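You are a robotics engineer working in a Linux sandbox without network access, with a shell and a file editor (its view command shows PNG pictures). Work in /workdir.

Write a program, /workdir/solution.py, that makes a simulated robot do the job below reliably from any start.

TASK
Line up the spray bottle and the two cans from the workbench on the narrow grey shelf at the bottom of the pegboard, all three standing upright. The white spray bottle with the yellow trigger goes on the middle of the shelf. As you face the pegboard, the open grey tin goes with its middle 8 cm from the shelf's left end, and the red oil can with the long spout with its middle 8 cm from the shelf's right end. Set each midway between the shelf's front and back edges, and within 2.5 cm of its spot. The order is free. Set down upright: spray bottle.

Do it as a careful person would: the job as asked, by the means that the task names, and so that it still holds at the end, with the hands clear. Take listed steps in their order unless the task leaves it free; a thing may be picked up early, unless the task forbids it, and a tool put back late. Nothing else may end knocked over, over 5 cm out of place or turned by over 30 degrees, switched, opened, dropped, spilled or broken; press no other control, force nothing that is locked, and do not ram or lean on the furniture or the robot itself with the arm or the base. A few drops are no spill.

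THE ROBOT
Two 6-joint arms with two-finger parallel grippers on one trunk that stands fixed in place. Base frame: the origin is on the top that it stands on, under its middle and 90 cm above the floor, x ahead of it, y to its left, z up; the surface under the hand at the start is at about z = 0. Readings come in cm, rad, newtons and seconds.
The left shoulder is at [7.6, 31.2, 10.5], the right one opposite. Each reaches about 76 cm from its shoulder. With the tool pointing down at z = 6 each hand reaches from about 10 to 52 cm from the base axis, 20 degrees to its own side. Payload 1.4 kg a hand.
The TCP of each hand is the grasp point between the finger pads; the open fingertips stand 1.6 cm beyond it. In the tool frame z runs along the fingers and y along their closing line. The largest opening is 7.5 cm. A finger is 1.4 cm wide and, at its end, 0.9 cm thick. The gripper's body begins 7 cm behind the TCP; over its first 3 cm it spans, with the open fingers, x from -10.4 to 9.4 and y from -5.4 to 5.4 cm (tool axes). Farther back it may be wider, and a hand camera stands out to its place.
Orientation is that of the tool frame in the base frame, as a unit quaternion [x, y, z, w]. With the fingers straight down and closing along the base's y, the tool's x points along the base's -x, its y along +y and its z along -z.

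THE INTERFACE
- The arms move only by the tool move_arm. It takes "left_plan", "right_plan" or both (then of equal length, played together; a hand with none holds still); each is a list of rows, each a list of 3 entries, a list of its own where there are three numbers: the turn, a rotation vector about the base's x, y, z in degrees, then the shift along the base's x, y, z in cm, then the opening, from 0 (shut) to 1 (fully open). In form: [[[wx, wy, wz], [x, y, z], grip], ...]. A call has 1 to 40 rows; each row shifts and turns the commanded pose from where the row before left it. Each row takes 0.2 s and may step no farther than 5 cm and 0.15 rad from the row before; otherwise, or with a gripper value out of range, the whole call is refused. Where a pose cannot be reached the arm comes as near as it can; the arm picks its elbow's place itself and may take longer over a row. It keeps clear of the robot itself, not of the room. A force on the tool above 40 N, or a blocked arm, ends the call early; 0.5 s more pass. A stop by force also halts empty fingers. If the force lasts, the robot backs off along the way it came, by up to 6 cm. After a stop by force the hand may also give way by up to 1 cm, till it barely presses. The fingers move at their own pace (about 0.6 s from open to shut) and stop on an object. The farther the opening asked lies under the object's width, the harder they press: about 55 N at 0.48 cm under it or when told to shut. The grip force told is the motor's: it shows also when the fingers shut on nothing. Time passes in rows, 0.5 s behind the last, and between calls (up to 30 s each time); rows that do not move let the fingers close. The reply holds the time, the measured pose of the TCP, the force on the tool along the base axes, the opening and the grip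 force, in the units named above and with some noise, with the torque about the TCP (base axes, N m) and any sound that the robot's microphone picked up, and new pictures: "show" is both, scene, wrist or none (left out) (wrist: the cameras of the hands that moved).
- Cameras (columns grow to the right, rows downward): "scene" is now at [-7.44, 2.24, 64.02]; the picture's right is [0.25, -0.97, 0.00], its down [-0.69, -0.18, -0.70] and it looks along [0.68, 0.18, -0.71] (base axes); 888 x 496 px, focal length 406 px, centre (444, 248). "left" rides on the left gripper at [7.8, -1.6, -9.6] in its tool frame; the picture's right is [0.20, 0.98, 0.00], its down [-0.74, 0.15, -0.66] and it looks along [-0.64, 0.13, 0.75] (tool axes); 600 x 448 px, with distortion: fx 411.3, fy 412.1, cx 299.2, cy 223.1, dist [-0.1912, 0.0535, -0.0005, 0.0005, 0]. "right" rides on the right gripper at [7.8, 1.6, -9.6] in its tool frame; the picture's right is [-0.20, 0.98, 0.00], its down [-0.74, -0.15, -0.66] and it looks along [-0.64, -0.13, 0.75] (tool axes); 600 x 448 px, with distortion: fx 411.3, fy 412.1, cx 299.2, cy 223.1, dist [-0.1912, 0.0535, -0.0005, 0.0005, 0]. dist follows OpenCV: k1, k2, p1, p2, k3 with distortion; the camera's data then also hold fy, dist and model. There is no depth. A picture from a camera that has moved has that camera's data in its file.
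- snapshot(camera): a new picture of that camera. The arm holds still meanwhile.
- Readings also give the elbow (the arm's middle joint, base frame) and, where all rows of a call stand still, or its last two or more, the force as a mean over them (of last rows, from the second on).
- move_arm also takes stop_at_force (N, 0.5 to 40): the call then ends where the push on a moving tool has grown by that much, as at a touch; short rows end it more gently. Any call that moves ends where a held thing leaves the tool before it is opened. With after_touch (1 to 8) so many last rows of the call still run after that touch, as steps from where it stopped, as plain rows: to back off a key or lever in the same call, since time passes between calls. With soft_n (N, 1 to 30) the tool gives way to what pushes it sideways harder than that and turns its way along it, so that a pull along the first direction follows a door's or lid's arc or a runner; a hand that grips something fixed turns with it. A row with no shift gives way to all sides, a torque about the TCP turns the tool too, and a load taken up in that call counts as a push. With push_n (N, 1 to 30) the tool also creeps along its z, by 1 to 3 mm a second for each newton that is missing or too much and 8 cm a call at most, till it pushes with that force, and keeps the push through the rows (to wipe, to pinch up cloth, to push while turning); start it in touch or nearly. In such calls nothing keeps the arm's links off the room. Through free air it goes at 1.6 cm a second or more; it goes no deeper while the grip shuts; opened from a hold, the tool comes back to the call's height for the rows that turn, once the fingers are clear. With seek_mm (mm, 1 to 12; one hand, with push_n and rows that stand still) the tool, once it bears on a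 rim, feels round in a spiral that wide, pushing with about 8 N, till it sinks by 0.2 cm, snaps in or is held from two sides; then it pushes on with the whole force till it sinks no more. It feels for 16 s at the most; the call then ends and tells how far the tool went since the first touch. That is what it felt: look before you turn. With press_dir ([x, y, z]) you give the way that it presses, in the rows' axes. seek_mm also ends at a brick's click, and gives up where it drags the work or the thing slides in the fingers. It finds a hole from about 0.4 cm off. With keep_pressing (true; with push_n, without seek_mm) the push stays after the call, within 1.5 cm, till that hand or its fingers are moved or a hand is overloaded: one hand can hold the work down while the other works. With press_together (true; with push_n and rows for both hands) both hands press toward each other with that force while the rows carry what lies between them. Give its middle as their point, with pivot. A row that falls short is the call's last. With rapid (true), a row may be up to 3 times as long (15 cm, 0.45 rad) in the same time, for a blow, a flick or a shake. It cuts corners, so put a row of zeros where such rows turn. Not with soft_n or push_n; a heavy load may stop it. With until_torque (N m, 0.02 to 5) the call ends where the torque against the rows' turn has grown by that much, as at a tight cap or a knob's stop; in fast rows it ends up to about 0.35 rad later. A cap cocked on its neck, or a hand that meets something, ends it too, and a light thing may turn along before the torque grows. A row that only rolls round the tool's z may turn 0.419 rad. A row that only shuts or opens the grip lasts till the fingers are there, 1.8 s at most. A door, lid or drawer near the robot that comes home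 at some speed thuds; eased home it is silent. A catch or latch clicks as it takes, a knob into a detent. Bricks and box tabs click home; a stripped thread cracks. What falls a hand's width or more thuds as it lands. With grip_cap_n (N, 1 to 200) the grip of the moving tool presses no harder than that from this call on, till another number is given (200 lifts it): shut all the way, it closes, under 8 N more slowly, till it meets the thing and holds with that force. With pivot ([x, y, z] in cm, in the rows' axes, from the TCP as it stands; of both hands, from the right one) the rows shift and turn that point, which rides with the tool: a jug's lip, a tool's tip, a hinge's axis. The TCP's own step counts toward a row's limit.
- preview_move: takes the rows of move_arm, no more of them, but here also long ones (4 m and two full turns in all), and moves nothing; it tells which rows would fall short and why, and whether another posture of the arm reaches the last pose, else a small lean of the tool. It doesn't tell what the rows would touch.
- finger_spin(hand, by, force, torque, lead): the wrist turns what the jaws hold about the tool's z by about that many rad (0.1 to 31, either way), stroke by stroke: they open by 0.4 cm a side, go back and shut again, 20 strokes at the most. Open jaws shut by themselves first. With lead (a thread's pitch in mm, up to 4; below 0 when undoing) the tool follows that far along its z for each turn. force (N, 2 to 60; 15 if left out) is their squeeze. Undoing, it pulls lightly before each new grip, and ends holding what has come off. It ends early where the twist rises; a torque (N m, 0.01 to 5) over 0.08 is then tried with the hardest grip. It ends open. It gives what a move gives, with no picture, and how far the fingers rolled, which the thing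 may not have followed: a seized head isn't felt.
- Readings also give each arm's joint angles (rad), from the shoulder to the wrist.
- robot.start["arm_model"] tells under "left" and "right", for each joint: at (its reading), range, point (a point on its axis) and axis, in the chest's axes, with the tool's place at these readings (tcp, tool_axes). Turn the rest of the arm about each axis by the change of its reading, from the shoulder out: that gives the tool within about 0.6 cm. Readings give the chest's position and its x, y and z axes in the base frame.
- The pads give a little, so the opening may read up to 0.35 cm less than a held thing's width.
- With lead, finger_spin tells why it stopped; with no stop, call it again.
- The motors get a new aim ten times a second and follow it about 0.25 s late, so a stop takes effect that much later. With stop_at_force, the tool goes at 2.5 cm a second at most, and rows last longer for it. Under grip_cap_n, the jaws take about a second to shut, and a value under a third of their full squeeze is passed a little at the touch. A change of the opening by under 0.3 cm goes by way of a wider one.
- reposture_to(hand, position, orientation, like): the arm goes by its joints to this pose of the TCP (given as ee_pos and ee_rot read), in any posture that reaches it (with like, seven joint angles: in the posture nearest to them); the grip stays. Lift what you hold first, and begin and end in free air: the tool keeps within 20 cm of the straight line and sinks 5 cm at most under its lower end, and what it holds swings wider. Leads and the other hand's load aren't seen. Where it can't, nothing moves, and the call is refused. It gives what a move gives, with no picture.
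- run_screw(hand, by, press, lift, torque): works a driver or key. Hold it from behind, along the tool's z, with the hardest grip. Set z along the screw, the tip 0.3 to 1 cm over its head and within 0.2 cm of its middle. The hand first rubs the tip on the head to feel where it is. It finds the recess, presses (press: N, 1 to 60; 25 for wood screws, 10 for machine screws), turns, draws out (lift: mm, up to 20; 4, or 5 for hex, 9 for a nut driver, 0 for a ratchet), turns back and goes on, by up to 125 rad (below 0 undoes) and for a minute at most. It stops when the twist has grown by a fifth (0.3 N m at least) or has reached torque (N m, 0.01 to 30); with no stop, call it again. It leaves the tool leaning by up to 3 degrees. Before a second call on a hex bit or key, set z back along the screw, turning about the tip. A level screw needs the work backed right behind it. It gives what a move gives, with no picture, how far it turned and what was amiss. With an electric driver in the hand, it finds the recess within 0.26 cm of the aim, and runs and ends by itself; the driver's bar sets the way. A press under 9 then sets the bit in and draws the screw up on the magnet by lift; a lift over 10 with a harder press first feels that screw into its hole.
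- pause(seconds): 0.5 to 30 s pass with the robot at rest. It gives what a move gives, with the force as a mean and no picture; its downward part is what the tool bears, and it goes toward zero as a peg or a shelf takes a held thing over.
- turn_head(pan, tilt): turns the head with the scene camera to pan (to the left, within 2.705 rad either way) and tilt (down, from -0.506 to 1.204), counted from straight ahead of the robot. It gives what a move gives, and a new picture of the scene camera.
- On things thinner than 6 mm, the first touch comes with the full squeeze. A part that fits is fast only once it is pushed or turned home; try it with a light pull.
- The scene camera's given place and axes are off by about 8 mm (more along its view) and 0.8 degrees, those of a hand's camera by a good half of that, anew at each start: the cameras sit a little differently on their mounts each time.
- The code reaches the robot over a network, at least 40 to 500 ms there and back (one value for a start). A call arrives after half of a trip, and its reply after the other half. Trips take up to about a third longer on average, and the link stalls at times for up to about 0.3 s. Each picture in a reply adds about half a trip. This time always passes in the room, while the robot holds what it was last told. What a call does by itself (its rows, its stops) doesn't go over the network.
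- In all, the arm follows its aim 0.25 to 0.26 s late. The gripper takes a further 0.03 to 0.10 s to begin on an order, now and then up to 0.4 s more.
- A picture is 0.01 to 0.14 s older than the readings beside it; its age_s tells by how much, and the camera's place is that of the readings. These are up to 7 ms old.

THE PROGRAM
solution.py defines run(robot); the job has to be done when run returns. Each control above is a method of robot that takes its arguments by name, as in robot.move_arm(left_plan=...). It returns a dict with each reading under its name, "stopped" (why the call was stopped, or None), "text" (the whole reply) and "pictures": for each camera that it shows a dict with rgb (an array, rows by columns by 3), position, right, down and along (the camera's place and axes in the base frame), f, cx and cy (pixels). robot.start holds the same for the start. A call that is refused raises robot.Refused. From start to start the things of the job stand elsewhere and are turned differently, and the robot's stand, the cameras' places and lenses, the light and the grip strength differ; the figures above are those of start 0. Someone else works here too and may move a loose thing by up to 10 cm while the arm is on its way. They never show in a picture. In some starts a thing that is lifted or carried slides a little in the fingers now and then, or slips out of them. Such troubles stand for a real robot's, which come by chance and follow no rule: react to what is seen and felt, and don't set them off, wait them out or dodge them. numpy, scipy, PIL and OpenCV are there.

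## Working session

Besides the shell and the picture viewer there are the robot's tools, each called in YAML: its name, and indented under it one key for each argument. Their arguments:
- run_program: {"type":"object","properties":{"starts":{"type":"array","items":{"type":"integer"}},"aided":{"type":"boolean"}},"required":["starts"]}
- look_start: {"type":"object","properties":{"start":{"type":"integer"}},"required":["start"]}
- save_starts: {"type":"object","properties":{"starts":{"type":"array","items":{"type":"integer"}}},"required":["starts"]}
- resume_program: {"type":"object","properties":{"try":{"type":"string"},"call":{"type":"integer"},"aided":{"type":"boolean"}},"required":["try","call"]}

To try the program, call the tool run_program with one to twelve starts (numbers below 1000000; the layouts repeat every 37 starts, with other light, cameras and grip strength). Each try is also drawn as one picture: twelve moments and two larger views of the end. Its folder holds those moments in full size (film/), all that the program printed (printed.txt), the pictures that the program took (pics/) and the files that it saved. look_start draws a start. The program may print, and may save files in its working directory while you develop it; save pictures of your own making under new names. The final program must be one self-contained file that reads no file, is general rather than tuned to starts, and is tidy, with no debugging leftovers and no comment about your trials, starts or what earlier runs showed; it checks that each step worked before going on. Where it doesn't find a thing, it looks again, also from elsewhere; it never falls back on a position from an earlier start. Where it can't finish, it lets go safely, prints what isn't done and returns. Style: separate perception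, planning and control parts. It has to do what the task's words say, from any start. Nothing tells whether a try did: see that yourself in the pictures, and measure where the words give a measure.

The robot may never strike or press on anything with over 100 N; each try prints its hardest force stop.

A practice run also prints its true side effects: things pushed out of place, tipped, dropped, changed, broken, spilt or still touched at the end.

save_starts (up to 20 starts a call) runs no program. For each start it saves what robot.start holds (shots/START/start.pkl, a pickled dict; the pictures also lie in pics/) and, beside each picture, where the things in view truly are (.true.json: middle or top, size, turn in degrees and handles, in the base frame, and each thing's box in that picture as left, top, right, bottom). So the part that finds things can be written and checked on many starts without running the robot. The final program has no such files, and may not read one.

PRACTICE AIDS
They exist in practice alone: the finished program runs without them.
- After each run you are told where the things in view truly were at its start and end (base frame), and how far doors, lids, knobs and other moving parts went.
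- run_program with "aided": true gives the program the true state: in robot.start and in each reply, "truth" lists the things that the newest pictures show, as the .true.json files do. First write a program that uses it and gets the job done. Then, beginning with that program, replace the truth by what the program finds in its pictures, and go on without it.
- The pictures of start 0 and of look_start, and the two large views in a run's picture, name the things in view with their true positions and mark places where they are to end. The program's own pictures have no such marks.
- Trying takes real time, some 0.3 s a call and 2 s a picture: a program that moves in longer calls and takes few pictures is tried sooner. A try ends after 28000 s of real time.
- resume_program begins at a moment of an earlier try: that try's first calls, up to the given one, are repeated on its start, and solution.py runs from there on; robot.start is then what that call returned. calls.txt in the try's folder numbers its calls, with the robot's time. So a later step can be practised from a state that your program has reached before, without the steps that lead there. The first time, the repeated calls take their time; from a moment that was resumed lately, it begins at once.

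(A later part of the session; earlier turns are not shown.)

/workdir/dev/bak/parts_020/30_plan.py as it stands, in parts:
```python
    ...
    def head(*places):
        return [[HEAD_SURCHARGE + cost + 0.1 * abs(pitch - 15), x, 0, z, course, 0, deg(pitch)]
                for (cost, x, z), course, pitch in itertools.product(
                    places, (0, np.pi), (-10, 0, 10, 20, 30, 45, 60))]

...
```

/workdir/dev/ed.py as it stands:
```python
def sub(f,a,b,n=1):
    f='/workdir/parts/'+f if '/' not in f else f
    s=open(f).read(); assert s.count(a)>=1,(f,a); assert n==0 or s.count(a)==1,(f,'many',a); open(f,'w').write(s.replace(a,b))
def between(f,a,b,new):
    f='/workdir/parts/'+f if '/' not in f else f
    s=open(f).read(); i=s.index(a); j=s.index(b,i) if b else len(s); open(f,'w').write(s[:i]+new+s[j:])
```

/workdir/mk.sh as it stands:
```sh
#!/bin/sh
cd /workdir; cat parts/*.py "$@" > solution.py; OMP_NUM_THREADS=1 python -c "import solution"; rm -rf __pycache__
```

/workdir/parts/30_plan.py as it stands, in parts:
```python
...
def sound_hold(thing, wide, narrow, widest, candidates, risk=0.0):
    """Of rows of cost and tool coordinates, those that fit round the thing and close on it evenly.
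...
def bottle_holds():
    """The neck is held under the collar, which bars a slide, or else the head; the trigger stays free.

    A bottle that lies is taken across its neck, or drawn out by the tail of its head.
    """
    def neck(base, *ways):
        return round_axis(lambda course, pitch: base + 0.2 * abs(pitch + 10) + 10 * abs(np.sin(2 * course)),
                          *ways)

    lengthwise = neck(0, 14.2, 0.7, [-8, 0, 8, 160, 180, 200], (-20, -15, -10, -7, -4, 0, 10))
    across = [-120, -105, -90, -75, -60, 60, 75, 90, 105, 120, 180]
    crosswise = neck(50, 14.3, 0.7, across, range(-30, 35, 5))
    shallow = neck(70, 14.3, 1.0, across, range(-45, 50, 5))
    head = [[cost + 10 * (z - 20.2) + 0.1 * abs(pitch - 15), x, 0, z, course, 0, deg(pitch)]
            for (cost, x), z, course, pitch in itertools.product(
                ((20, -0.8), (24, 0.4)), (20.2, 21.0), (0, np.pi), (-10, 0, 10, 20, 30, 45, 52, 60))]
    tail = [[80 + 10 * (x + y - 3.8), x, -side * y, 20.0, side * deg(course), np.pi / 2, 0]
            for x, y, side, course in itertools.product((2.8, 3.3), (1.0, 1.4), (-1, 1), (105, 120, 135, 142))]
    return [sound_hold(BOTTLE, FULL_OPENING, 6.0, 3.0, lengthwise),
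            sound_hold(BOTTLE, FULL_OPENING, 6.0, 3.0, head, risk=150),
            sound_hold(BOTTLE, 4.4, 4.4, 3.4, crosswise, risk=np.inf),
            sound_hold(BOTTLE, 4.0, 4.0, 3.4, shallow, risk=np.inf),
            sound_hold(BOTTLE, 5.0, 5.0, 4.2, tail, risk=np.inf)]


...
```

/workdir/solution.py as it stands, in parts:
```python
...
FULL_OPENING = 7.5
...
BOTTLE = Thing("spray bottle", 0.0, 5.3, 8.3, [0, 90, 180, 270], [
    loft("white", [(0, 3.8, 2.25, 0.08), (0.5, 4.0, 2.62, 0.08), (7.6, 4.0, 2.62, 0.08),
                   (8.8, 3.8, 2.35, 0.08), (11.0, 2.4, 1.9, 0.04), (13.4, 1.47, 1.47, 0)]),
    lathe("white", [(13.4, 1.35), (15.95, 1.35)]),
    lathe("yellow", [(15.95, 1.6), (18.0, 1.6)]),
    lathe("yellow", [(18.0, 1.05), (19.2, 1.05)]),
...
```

```bash
cd /workdir && grep -v -E "hand_gauge|fit_resting" runs/050_start6/log.txt | cut -c1-210 | sed -n '/== transfer/,$p' | grep -E "==|!!|sight|advance/pick rows|deliver" | head -64
```

```text
== transfer spray bottle cost 240 [ 15.1  12.6   3.2 -61.6   5.  101.7] -> [  37.1   18.8   20.  -165.   -90.  -180. ]
52 t143 advance/pick rows 2  [24.3 48.2 32.9 33.2  0.1 42.3] w 5.0 lead [0. 0. 0. 0. 0. 0.] F [0. 1. 3.] 
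      sight spr q0.76 s0.54 err [-0.3  -0.57  0.33] tilt 94.7/95 yaw 1 true [19.7, 19.9, 2.2] 0.2s
65 t173 advance/pick rows 4  [ 15.   10.8   9.3 -61.6   4.4 101.7] w 5.0 lead [0. 0. 0. 0. 0. 0.] F [-1.  1. -0.] 
66 t174 advance/pick rows 3  [ 14.8  10.8   9.3 -61.2   4.6 101.8] w 5.0 lead [-0.1  0.1  0.2  0.2 -0.1 -0.6] F [0. 1. 0.] 
67 t176 advance/pick rows 7  [ 14.6  11.6   6.5 -60.8   4.7 102.3] w 5.0 lead [-0.1  0.1  0.2  0.2 -0.1 -0.6] F [-0. -2.  0.] 
68 t178 advance/pick rows 3  [ 14.8  11.6   6.3 -60.9   4.7 102.5] w 5.0 lead [ 0.1  0.2  0.2 -0.1 -0.2 -0.2] F [-0.  1.  1.] 
69 t178 advance/pick rows 1 wrist [ 14.8  11.6   6.3 -60.8   4.7 102.5] w 5.0 lead [ 0.1  0.2  0.2 -0.1 -0.2 -0.2] F [-0.  1. -0.] 
      sight spr q0.78 s0.55 err [-0.25 -0.56  0.32] tilt 94.2/95 yaw 1 true [19.7, 19.9, 2.2] 0.3s
70 t181 advance/pick rows 6  [ 14.8  12.2   3.5 -60.6   4.4 102.5] w 5.0 lead [ 0.1  0.2  0.2 -0.1 -0.2 -0.2] F [0. 0. 1.] 
71 t182 advance/pick rows 1 wrist [ 14.8  12.2   3.5 -60.6   4.4 102.5] w 5.0 lead [ 0.1  0.2  0.2 -0.1 -0.2 -0.2] F [-1.  0. -0.] 
      sight spr q0.75 s0.60 err [-0.22 -0.57  0.2 ] tilt 93.9/95 yaw 1 true [19.7, 19.9, 2.2] 0.3s
72 t184 advance/pick rows 2  [ 14.7  12.4   3.6 -60.4   4.4 103.2] w 0.0 lead [ 0.1  0.2  0.2 -0.1 -0.2 -0.2] F [-1.  0.  1.] stopped in row 2 (left hand): the held thing left the tool; the commanded pose is no
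!! Looking again: a move ended early (stopped in row 2 (left hand): the held thing left the tool; the commanded pose is now the measured one).
73 t185 advance/deliver/look rows 1 both [ 14.7  12.4   3.6 -60.4   4.4 103.2] w 0.0 lead [0. 0. 0. 0. 0. 0.] F [-0.  1.  2.] 
!! Looking again: the spray bottle is not in the fingers.
!! Looking again: the spray bottle is not where it was thought to be.
== transfer spray bottle cost 216 [ 35.3  15.7   3.1 -61.8  -4.5  39.1] -> [ 32.1  15.9   2.9 -60.   -5.   38. ]
86 t243 advance/pick rows 2  [24.6 48.4 32.8 34.  -0.4 42.2] w 5.04 lead [0. 0. 0. 0. 0. 0.] F [1. 2. 1.] 
      sight spr q0.58 s0.78 err [ 0.45 -0.38 -0.02] tilt 94.7/95 yaw -1 true [28.0, 7.2, 2.2] 0.2s
95 t263 advance/pick rows 4  [ 33.9  19.4   6.7 -62.5  -4.7  39.7] w 5.04 lead [0. 0. 0. 0. 0. 0.] F [-1.  1. -0.] 
96 t264 advance/pick rows 3  [ 33.8  19.5   6.7 -62.3  -5.1  40.1] w 5.04 lead [ 0.  -0.1 -0.3  0.9 -0.3  0.3] F [ 0. -1. -2.] 
97 t266 advance/pick rows 7  [ 34.7  17.4   4.8 -62.6  -5.   40.4] w 5.04 lead [ 0.  -0.1 -0.3  0.9 -0.3  0.3] F [-1.  1.  2.] 
98 t267 advance/pick rows 1 wrist [ 34.7  17.4   4.8 -62.6  -5.   40.4] w 5.04 lead [ 0.  -0.1 -0.3  0.9 -0.3  0.3] F [-0.  1.  0.] 
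      sight spr q0.58 s0.70 err [ 0.43 -0.42 -0.01] tilt 94.7/95 yaw -1 true [28.0, 7.2, 2.2] 0.2s
99 t270 advance/pick rows 7  [ 35.7  15.2   3.  -63.2  -4.9  40.4] w 5.04 lead [ 0.  -0.1 -0.3  0.9 -0.3  0.3] F [-4.  2. -0.] 
100 t271 advance/pick rows 1 wrist [ 35.8  15.3   3.  -63.1  -4.8  40.3] w 5.04 lead [ 0.  -0.1 -0.3  0.9 -0.3  0.3] F [-3.  1.  0.] 
      sight spr q0.52 s0.61 err [ 0.38 -0.38  0.06] tilt 94.7/95 yaw -2 true [28.0, 7.2, 2.2] 0.2s
101 t273 advance/pick rows 2  [ 35.8  15.2   3.  -62.9  -5.   40.4] w 3.92 lead [ 0.  -0.1 -0.3  0.9 -0.3  0.3] F [ 2. -0. -0.] 
102 t274 advance/pick rows 1 wrist [ 35.8  15.2   3.  -62.8  -4.9  40.4] w 3.92 lead [ 0.  -0.1 -0.3  0.9 -0.3  0.3] F [ 2. -0.  0.] 
      sight_held spr q0.40 s0.55 err [ 0.75 -0.96  0.06] tilt 94.9/95 yaw 4 true [27.7, 7.7, 2.2] ng1 grip [ 0.1 -0.1  0.1  0.1  0.5 -0.3] 0.4s
103 t276 advance/pick rows 6  [ 36.3  14.9   3.4 -63.5  -4.1  39.2] w 3.76 lead [0. 0. 0. 0. 0. 0.] F [-1.  0. -4.] 
104 t278 advance/pick rows 3  [ 36.3  15.1   3.5 -63.3  -3.8  39.2] w 3.75 lead [ 0.  -0.4 -0.1  1.5 -0.5 -0.2] F [ 3. -2. -2.] 
105 t279 advance/pick rows 3  [ 36.1  15.1   3.4 -63.   -4.   39.9] w 3.75 lead [-0.1 -0.5 -0.3  2.9 -0.9 -0.4] F [ 2. -0. -4.] 
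106 t280 advance/deliver/look rows 1 both [ 36.1  15.1   3.4 -63.   -4.   39.9] w 3.75 lead [-0.1 -0.5 -0.3  2.9 -0.9 -0.4] F [ 1. -0. -4.] 
      sight_held spr q0.60 s0.55 err [ 1.19 -1.44 -0.01] tilt 93.1/93 yaw 9 true [27.5, 8.2, 2.3] ng1 grip [ 0.1 -0.   0.   0.9  0.6 -1.8] 0.6s
107 t284 advance/deliver/travel rows 6  [ 32.7  15.8   3.3 -59.9  -4.8  36.2] w 3.75 lead [-0.1 -0.5 -0.3  2.9 -0.9 -0.4] F [ 4.  0. -1.] 
108 t285 advance/deliver/watch/look rows 1 both [ 32.7  15.8   3.3 -59.9  -4.8  36.2] w 3.75 lead [-0.1 -0.5 -0.3  2.9 -0.9 -0.4] F [ 4. -0. -2.] 
      sight_held spr q0.60 s0.55 err [ 1.27 -1.24  0.09] tilt 93.9/93 yaw 9 true [24.5, 8.3, 2.4] ng1 grip [ 0.1 -0.   0.   0.9  0.6 -1.8] 0.4s
109 t288 advance/deliver rows 5  [ 32.2  15.9   3.1 -59.7  -5.9  36.8] w 3.75 lead [-0.1 -0.5 -0.3  2.9 -0.9 -0.4] F [ 2. -1. -2.] 
110 t289 advance/deliver rows 3  [ 32.1  15.8   3.  -59.8  -6.   36.8] w 3.75 lead [-0.1 -0.6 -0.3  2.6 -0.6 -0.5] F [ 1. -0. -4.] 
111 t290 advance/deliver rows 3  [ 32.1  15.8   3.  -59.9  -6.1  36.9] w 3.75 lead [ 0.1 -0.6 -0.3  2.4 -0.2 -0.4] F [-2.  0. -3.] 
112 t292 advance/deliver rows 3  [ 32.1  15.9   3.1 -59.8  -6.1  36.6] w 3.74 lead [ 0.2 -0.7 -0.2  1.9  0.1 -0.4] F [ 1. -1. -3.] 
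113 t293 advance/deliver/look rows 1 both [ 32.1  15.9   3.1 -59.8  -6.1  36.6] w 3.74 lead [ 0.2 -0.7 -0.2  1.9  0.1 -0.4] F [ 2. -1. -4.] 
      sight_held spr q0.48 s0.55 err [ 1.31 -1.36  0.21] tilt 95.2/94 yaw 10 true [23.9, 8.5, 2.3] ng1 grip [ 0.1 -0.   0.   0.9  0.6 -1.8] 0.4s
114 t295 advance/deliver/touch_down rows 4  [ 32.1  15.8   3.  -59.9  -6.2  36.1] w 3.71 lead [ 0.2 -0.7 -0.2  1.9  0.1 -0.4] F [1. 0. 2.] 
115 t297 advance/deliver/touch_down rows 6  [ 32.2  15.5   2.7 -60.2  -7.1  35.3] w 3.69 lead [0. 0. 0. 0. 0. 0.] F [-1.  4.  7.] 
116 t298 advance/deliver/touch_down/look rows 1 both [ 32.2  15.5   2.7 -60.2  -7.1  35.3] w 3.69 lead [0. 0. 0. 0. 0. 0.] F [-0.  4.  6.] 
      sight_held spr q0.46 s0.54 err [ 1.38 -1.46  0.04] tilt 96.2/95 yaw 11 true [23.8, 8.2, 2.3] ng1 grip [ 0.1 -0.   0.   0.9  0.6 -1.8] 0.4s
117 t300 advance/deliver/_release/release rows 2  [ 31.8  15.7   2.2 -59.7  -7.7  36.6] w 5.01 lead [0. 0. 0. 0. 0. 0.] F [-0.  1.  1.] 
== transfer spray bottle cost 103 [28.  10.5  2.7 17.2 -2.4 90. ] -> [35.8 12.6 14.3 -0.   0.  -5. ]
129 t351 advance/pick rows 2  [24.  48.3 33.1 33.5 -1.  41.8] w 4.38 lead [ 0.1 -0.3 -0.5 -0.4  0.6  0.5] F [ 2. -0.  2.] 
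      sight spr q0.89 s0.54 err [-0.26 -0.63  0.04] tilt 95.5/95 yaw 0 true [23.8, 8.2, 2.3] 0.2s
138 t370 advance/pick rows 5  [27.5 10.1  8.8 17.4 -4.8 90.6] w 4.38 lead [ 0.1 -0.3 -0.5 -0.4  0.6  0.5] F [ 3. -1.  1.] 
139 t372 advance/pick rows 3  [27.5 10.1  8.8 17.4 -4.5 90.5] w 4.38 lead [-0.1  0.3 -1.2  0.6 -0.3  0.2] F [-2.  2. -1.] 
140 t373 advance/pick rows 3  [27.5 10.2  8.6 17.5 -3.3 90.7] w 4.38 lead [-0.3  0.8 -1.6  1.3 -1.   0.1] F [-1.  2. -0.] 
141 t375 advance/pick rows 6  [27.4 10.1  5.7 17.4 -3.  91. ] w 4.38 lead [-0.3  0.8 -1.6  1.3 -1.   0.1] F [-3.  2.  0.] 
142 t376 advance/pick rows 1 wrist [27.4 10.1  5.7 17.4 -3.  91. ] w 4.38 lead [-0.3  0.8 -1.6  1.3 -1.   0.1] F [-1.  2. -0.] 
      sight spr q0.84 s0.43 err [-0.34 -0.57  0.14] tilt 95.6/95 yaw 0 true [23.8, 8.2, 2.3] 0.2s
143 t379 advance/pick rows 7  [27.4 10.   2.8 17.3 -3.2 90.9] w 4.38 lead [-0.3  0.8 -1.6  1.3 -1.   0.1] F [-0. -0.  1.] 
144 t380 advance/pick rows 1 wrist [27.4 10.   2.8 17.3 -3.2 90.9] w 4.38 lead [-0.3  0.8 -1.6  1.3 -1.   0.1] F [-0.  0.  1.] 
      sight spr q0.67 s0.27 err [-0.43 -0.59  0.13] tilt 95.6/95 yaw 1 true [23.8, 8.2, 2.3] 0.3s
145 t382 advance/pick rows 2  [27.4 10.   2.7 17.3 -3.  91. ] w 2.96 lead [-0.3  0.8 -1.6  1.3 -1.   0.1] F [-1.  1.  0.] 
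146 t383 advance/pick rows 1 wrist [27.4 10.   2.7 17.3 -3.  91. ] w 2.96 lead [-0.3  0.8 -1.6  1.3 -1.   0.1] F [-1.  1. -0.] 
```

```bash
cd /workdir && cat > /tmp/e.py <<'E'
import sys; sys.path.insert(0,'/workdir/dev')
from ed import *
sub('30_plan.py',"    A bottle that lies is taken across its neck, or drawn out by the tail of its head.\n","    A bottle that lies is taken across its neck; with the fingertips where there is little room.\n")
between('30_plan.py','    tail = [[80','    return [sound_hold(BOTTLE, FULL_OPENING, 6.0, 3.0, lengthwise)','')
sub('30_plan.py','''            sound_hold(BOTTLE, 4.0, 4.0, 3.4, shallow, risk=np.inf),
            sound_hold(BOTTLE, 5.0, 5.0, 4.2, tail, risk=np.inf)]''','''            sound_hold(BOTTLE, 4.0, 4.0, 3.4, shallow, risk=np.inf)]''')
E
python /tmp/e.py; ./mk.sh; diff dev/bak/final_041.py solution.py; cd dev; (OMP_NUM_THREADS=1 python p1.py $(seq 0 18) > /tmp/o1 & OMP_NUM_THREADS=1 python p1.py $(seq 19 36) > /tmp/o2; wait); cat /tmp/o1 /tmp/o2 | grep -E "STUCK|STG|import" | cut -c1-130
```

```text
428,430c428,430
< OIL_CAN = Thing("oil can", -END_SPOT, 0.9, 2.8, range(0, 360, 60), [
<     lathe("red", [(0, 3.83), (0.3, 3.88), (1.2, 3.8), (2.2, 3.62), (3.2, 3.3), (4.0, 3.0), (4.7, 2.5),
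<                   (5.3, 1.98), (6.05, 0.92)]),
---
> OIL_CAN = Thing("oil can", -END_SPOT, 0.9, 2.0, [100, 140, 180, 220, 260], [
>     lathe("red", [(0, 3.83), (0.3, 3.88), (1.6, 3.75), (3.3, 3.32), (4.0, 3.0), (4.7, 2.5), (5.3, 1.98),
>                   (6.05, 0.92)]),
692c692
<         side = np.searchsorted(way, stops) - 1
---
>         side = np.searchsorted(way[1:-1], stops)
874c874
< FAINT_FIT = 0.35            # enough for the white bottle close up before the white board
---
> FAINT_FIT = 0.35            # enough close up for the white bottle, or for a thing that lies
895a896
>         self.doubted = set()        # things that were not as they had seemed from afar
1077c1078
<             if best.quality > SURE_FIT and best.seen > WELL_SEEN:
---
>             if best.quality > SURE_FIT and best.seen > WELL_SEEN and thing not in self.doubted:
1086c1087
<             if fit.seen < PARTLY_SEEN or fit.quality < GOOD_FIT:
---
>             if fit.seen < PARTLY_SEEN or fit.quality < GOOD_FIT or (thorough and thing in self.doubted):
1202a1204,1209
> def round_axis(cost, height, short, courses, pitches):
>     """Candidates that point at a thing's axis at some height, with the TCP a little short of it."""
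>     return [[cost(course, pitch), -short * np.cos(course), -short * np.sin(course), height,
>              course, 0, deg(pitch)] for course, pitch in itertools.product(deg(courses), pitches)]
> 
> 
1204,1208c1211
<     """The neck is held under the collar, which bars a slide, or else the head; the trigger stays free."""
<     def neck(cost, height, courses, pitches):
<         return [[cost + 0.2 * abs(pitch + 10) + 10 * abs(np.sin(2 * course)), -0.7 * np.cos(course),
<                  -0.7 * np.sin(course), height, course, 0, deg(pitch)]
<                 for course, pitch in itertools.product(deg(courses), pitches)]
---
>     """The neck is held under the collar, which bars a slide, or else the head; the trigger stays free.
1210,1211c1213,1222
<     lengthwise = neck(0, 14.2, [-8, 0, 8, 160, 180, 200], (-20, -15, -10, -7, -4, 0, 10))
<     crosswise = neck(50, 14.3, [-120, -105, -90, -75, -60, 60, 75, 90, 105, 120, 180], range(-30, 35, 5))
---
>     A bottle that lies is taken across its neck; with the fingertips where there is little room.
>     """
>     def neck(base, *ways):
>         return round_axis(lambda course, pitch: base + 0.2 * abs(pitch + 10) + 10 * abs(np.sin(2 * course)),
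>                           *ways)
> 
>     lengthwise = neck(0, 14.2, 0.7, [-8, 0, 8, 160, 180, 200], (-20, -15, -10, -7, -4, 0, 10))
>     across = [-120, -105, -90, -75, -60, 60, 75, 90, 105, 120, 180]
>     crosswise = neck(50, 14.3, 0.7, across, range(-30, 35, 5))
>     shallow = neck(70, 14.3, 1.0, across, range(-45, 50, 5))
1217c1228,1229
<             sound_hold(BOTTLE, 4.4, 4.4, 3.4, crosswise, risk=np.inf)]
---
>             sound_hold(BOTTLE, 4.4, 4.4, 3.4, crosswise, risk=np.inf),
>             sound_hold(BOTTLE, 4.0, 4.0, 3.4, shallow, risk=np.inf)]
1221,1225c1233,1238
<     """The straight part of the spout is pinched."""
<     return [sound_hold(OIL_CAN, 6.5, 3.2, 0.9, [
<         [2 * (z - 9.5) + 0.1 * abs(pitch - 20), 0, 0, z, course, 0, deg(pitch)]
<         for course, z, pitch in itertools.product(
<             deg(np.arange(0, 360, 15)), (9.5, 10.5, 11.5), (5, 10, 15, 20, 30, 45))])]
---
>     """The straight part of the spout is pinched; with the fingertips alone if the can lies."""
>     courses = range(0, 360, 15)
>     spout = [row for z in (9.5, 10.5, 11.5) for row in round_axis(
>         lambda _, pitch: 2 * (z - 9.5) + 0.1 * abs(pitch - 20), z, 0, courses, (5, 10, 15, 20, 30, 45))]
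>     tips = round_axis(lambda _, pitch: 30 + 0.2 * abs(pitch), 8.4, 0.8, courses, range(-44, 50, 8))
>     return [sound_hold(OIL_CAN, 6.5, 3.2, 0.9, spout), sound_hold(OIL_CAN, 2.6, 2.6, 0.9, tips, risk=np.inf)]
1285c1298,1300
<             least += [] if resting else [points[..., 2].min(-1)]
---
>             # A resting thing may touch the wall, but is not to be pushed into it.
>             from_wall = 3.5 - apply(self.to_board, points)[..., 0]
>             least.append((from_wall if resting else points[..., 2]).min(-1))
1292c1307,1308
<         total = np.clip(apply(self.to_board, middles)[:, 1] - (BENCH_LEFT_END - 8), 0, 8)
---
>         margin = np.minimum(8 + 0.7 * loads[:, 2, 3], 15)
>         total = 0.6 * np.clip(apply(self.to_board, middles)[:, 1] - (BENCH_LEFT_END - margin), 0, 15)
1732a1749
> SETBACKS = Mishap, ValueError, IndexError   # a degenerate fit calls for a new picture too
1785c1802,1803
<         if fit.quality < (FAINT_FIT if thing is BOTTLE else POOR_FIT) or fit.seen < 0.12:
---
>         if fit.quality < (POOR_FIT if standing(rest) and thing is not BOTTLE else FAINT_FIT) or fit.seen < 0.12:
>             self.world.doubted.add(thing)
1786a1805
>         self.world.doubted.discard(thing)
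1987c2006
<             except Mishap as mishap:
---
>             except SETBACKS as mishap:
2001c2020
<     except Mishap as mishap:
---
>     except SETBACKS as mishap:
import 1.4 [[960, 192], [55, 105, 95, 97], [719, 320]] [[np.float64(1.0), np.float64(0.8)], [np.float64(3.0), np.float64(2.6), np.
   spr STG h1 44 3s [-0.8 20.2 -0.  45. ][ 5.  0. 45.][ 35.   3.  20. -30.   0.  45.]
   spr STG h1 43 3s [-0.8 20.2 -0.  45. ][-0.  0. 45.][39. 15. 20. -0.  0. 45.]
   spr STG h1 53 2s [-0.8 20.2 -0.  45. ][-0.  0. 45.][ 35.   2.  20. -30.   0.  45.]
   spr STG h1 56 2s [-0.8 20.2 -0.  45. ][-0.  0. 45.][ 28.   0.  20. -30.   0.  45.]
   spr STG h1 44 2s [-0.8 20.2 -0.  45. ][ 1.  0. 45.][39. 13. 20. -0.  0. 45.]
   spr STG h1 46 2s [-0.8 20.2 -0.  45. ][-0.  0. 45.][38. 46. 20. -0.  0. 45.]
   spr STG h1 43 2s [-0.8 20.2 -0.  45. ][-1.  0. 45.][43. 41. 20. -0.  0. 45.]
   spr STG h1 45 3s [-0.8 20.2 -0.  45. ][-0.  0. 45.][ 33.  -0.  20. -60.   0.  45.]
import 2.0 [[960, 192], [55, 105, 95, 97], [719, 320]] [[np.float64(1.0), np.float64(0.8)], [np.float64(3.0), np.float64(2.6), np.
   spr STG h1 43 2s [-0.8 20.2 -0.  45. ][-0.  0. 45.][39. 14. 20. -0.  0. 45.]
   spr STG h1 63 2s [ 0.4 20.2 -0.  45. ][-0.  0. 45.][ 36.   2.  20. -30.   0.  45.]
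   spr STG h1 46 2s [-0.8 20.2 -0.  45. ][-0.  0. 45.][ 35.   5.  20. -60.   0.  45.]
   spr STG h1 46 2s [-0.8 20.2 -0.  45. ][-0.  0. 45.][43. 41. 20. -0.  0. 45.]
```

```bash
cd /workdir && ./mk.sh && cp solution.py dev/bak/cand_051.py && cp -r parts dev/bak/parts_051 && wc -l solution.py && awk 'length>112' solution.py | wc -l
```

```text
2024 solution.py
0
```

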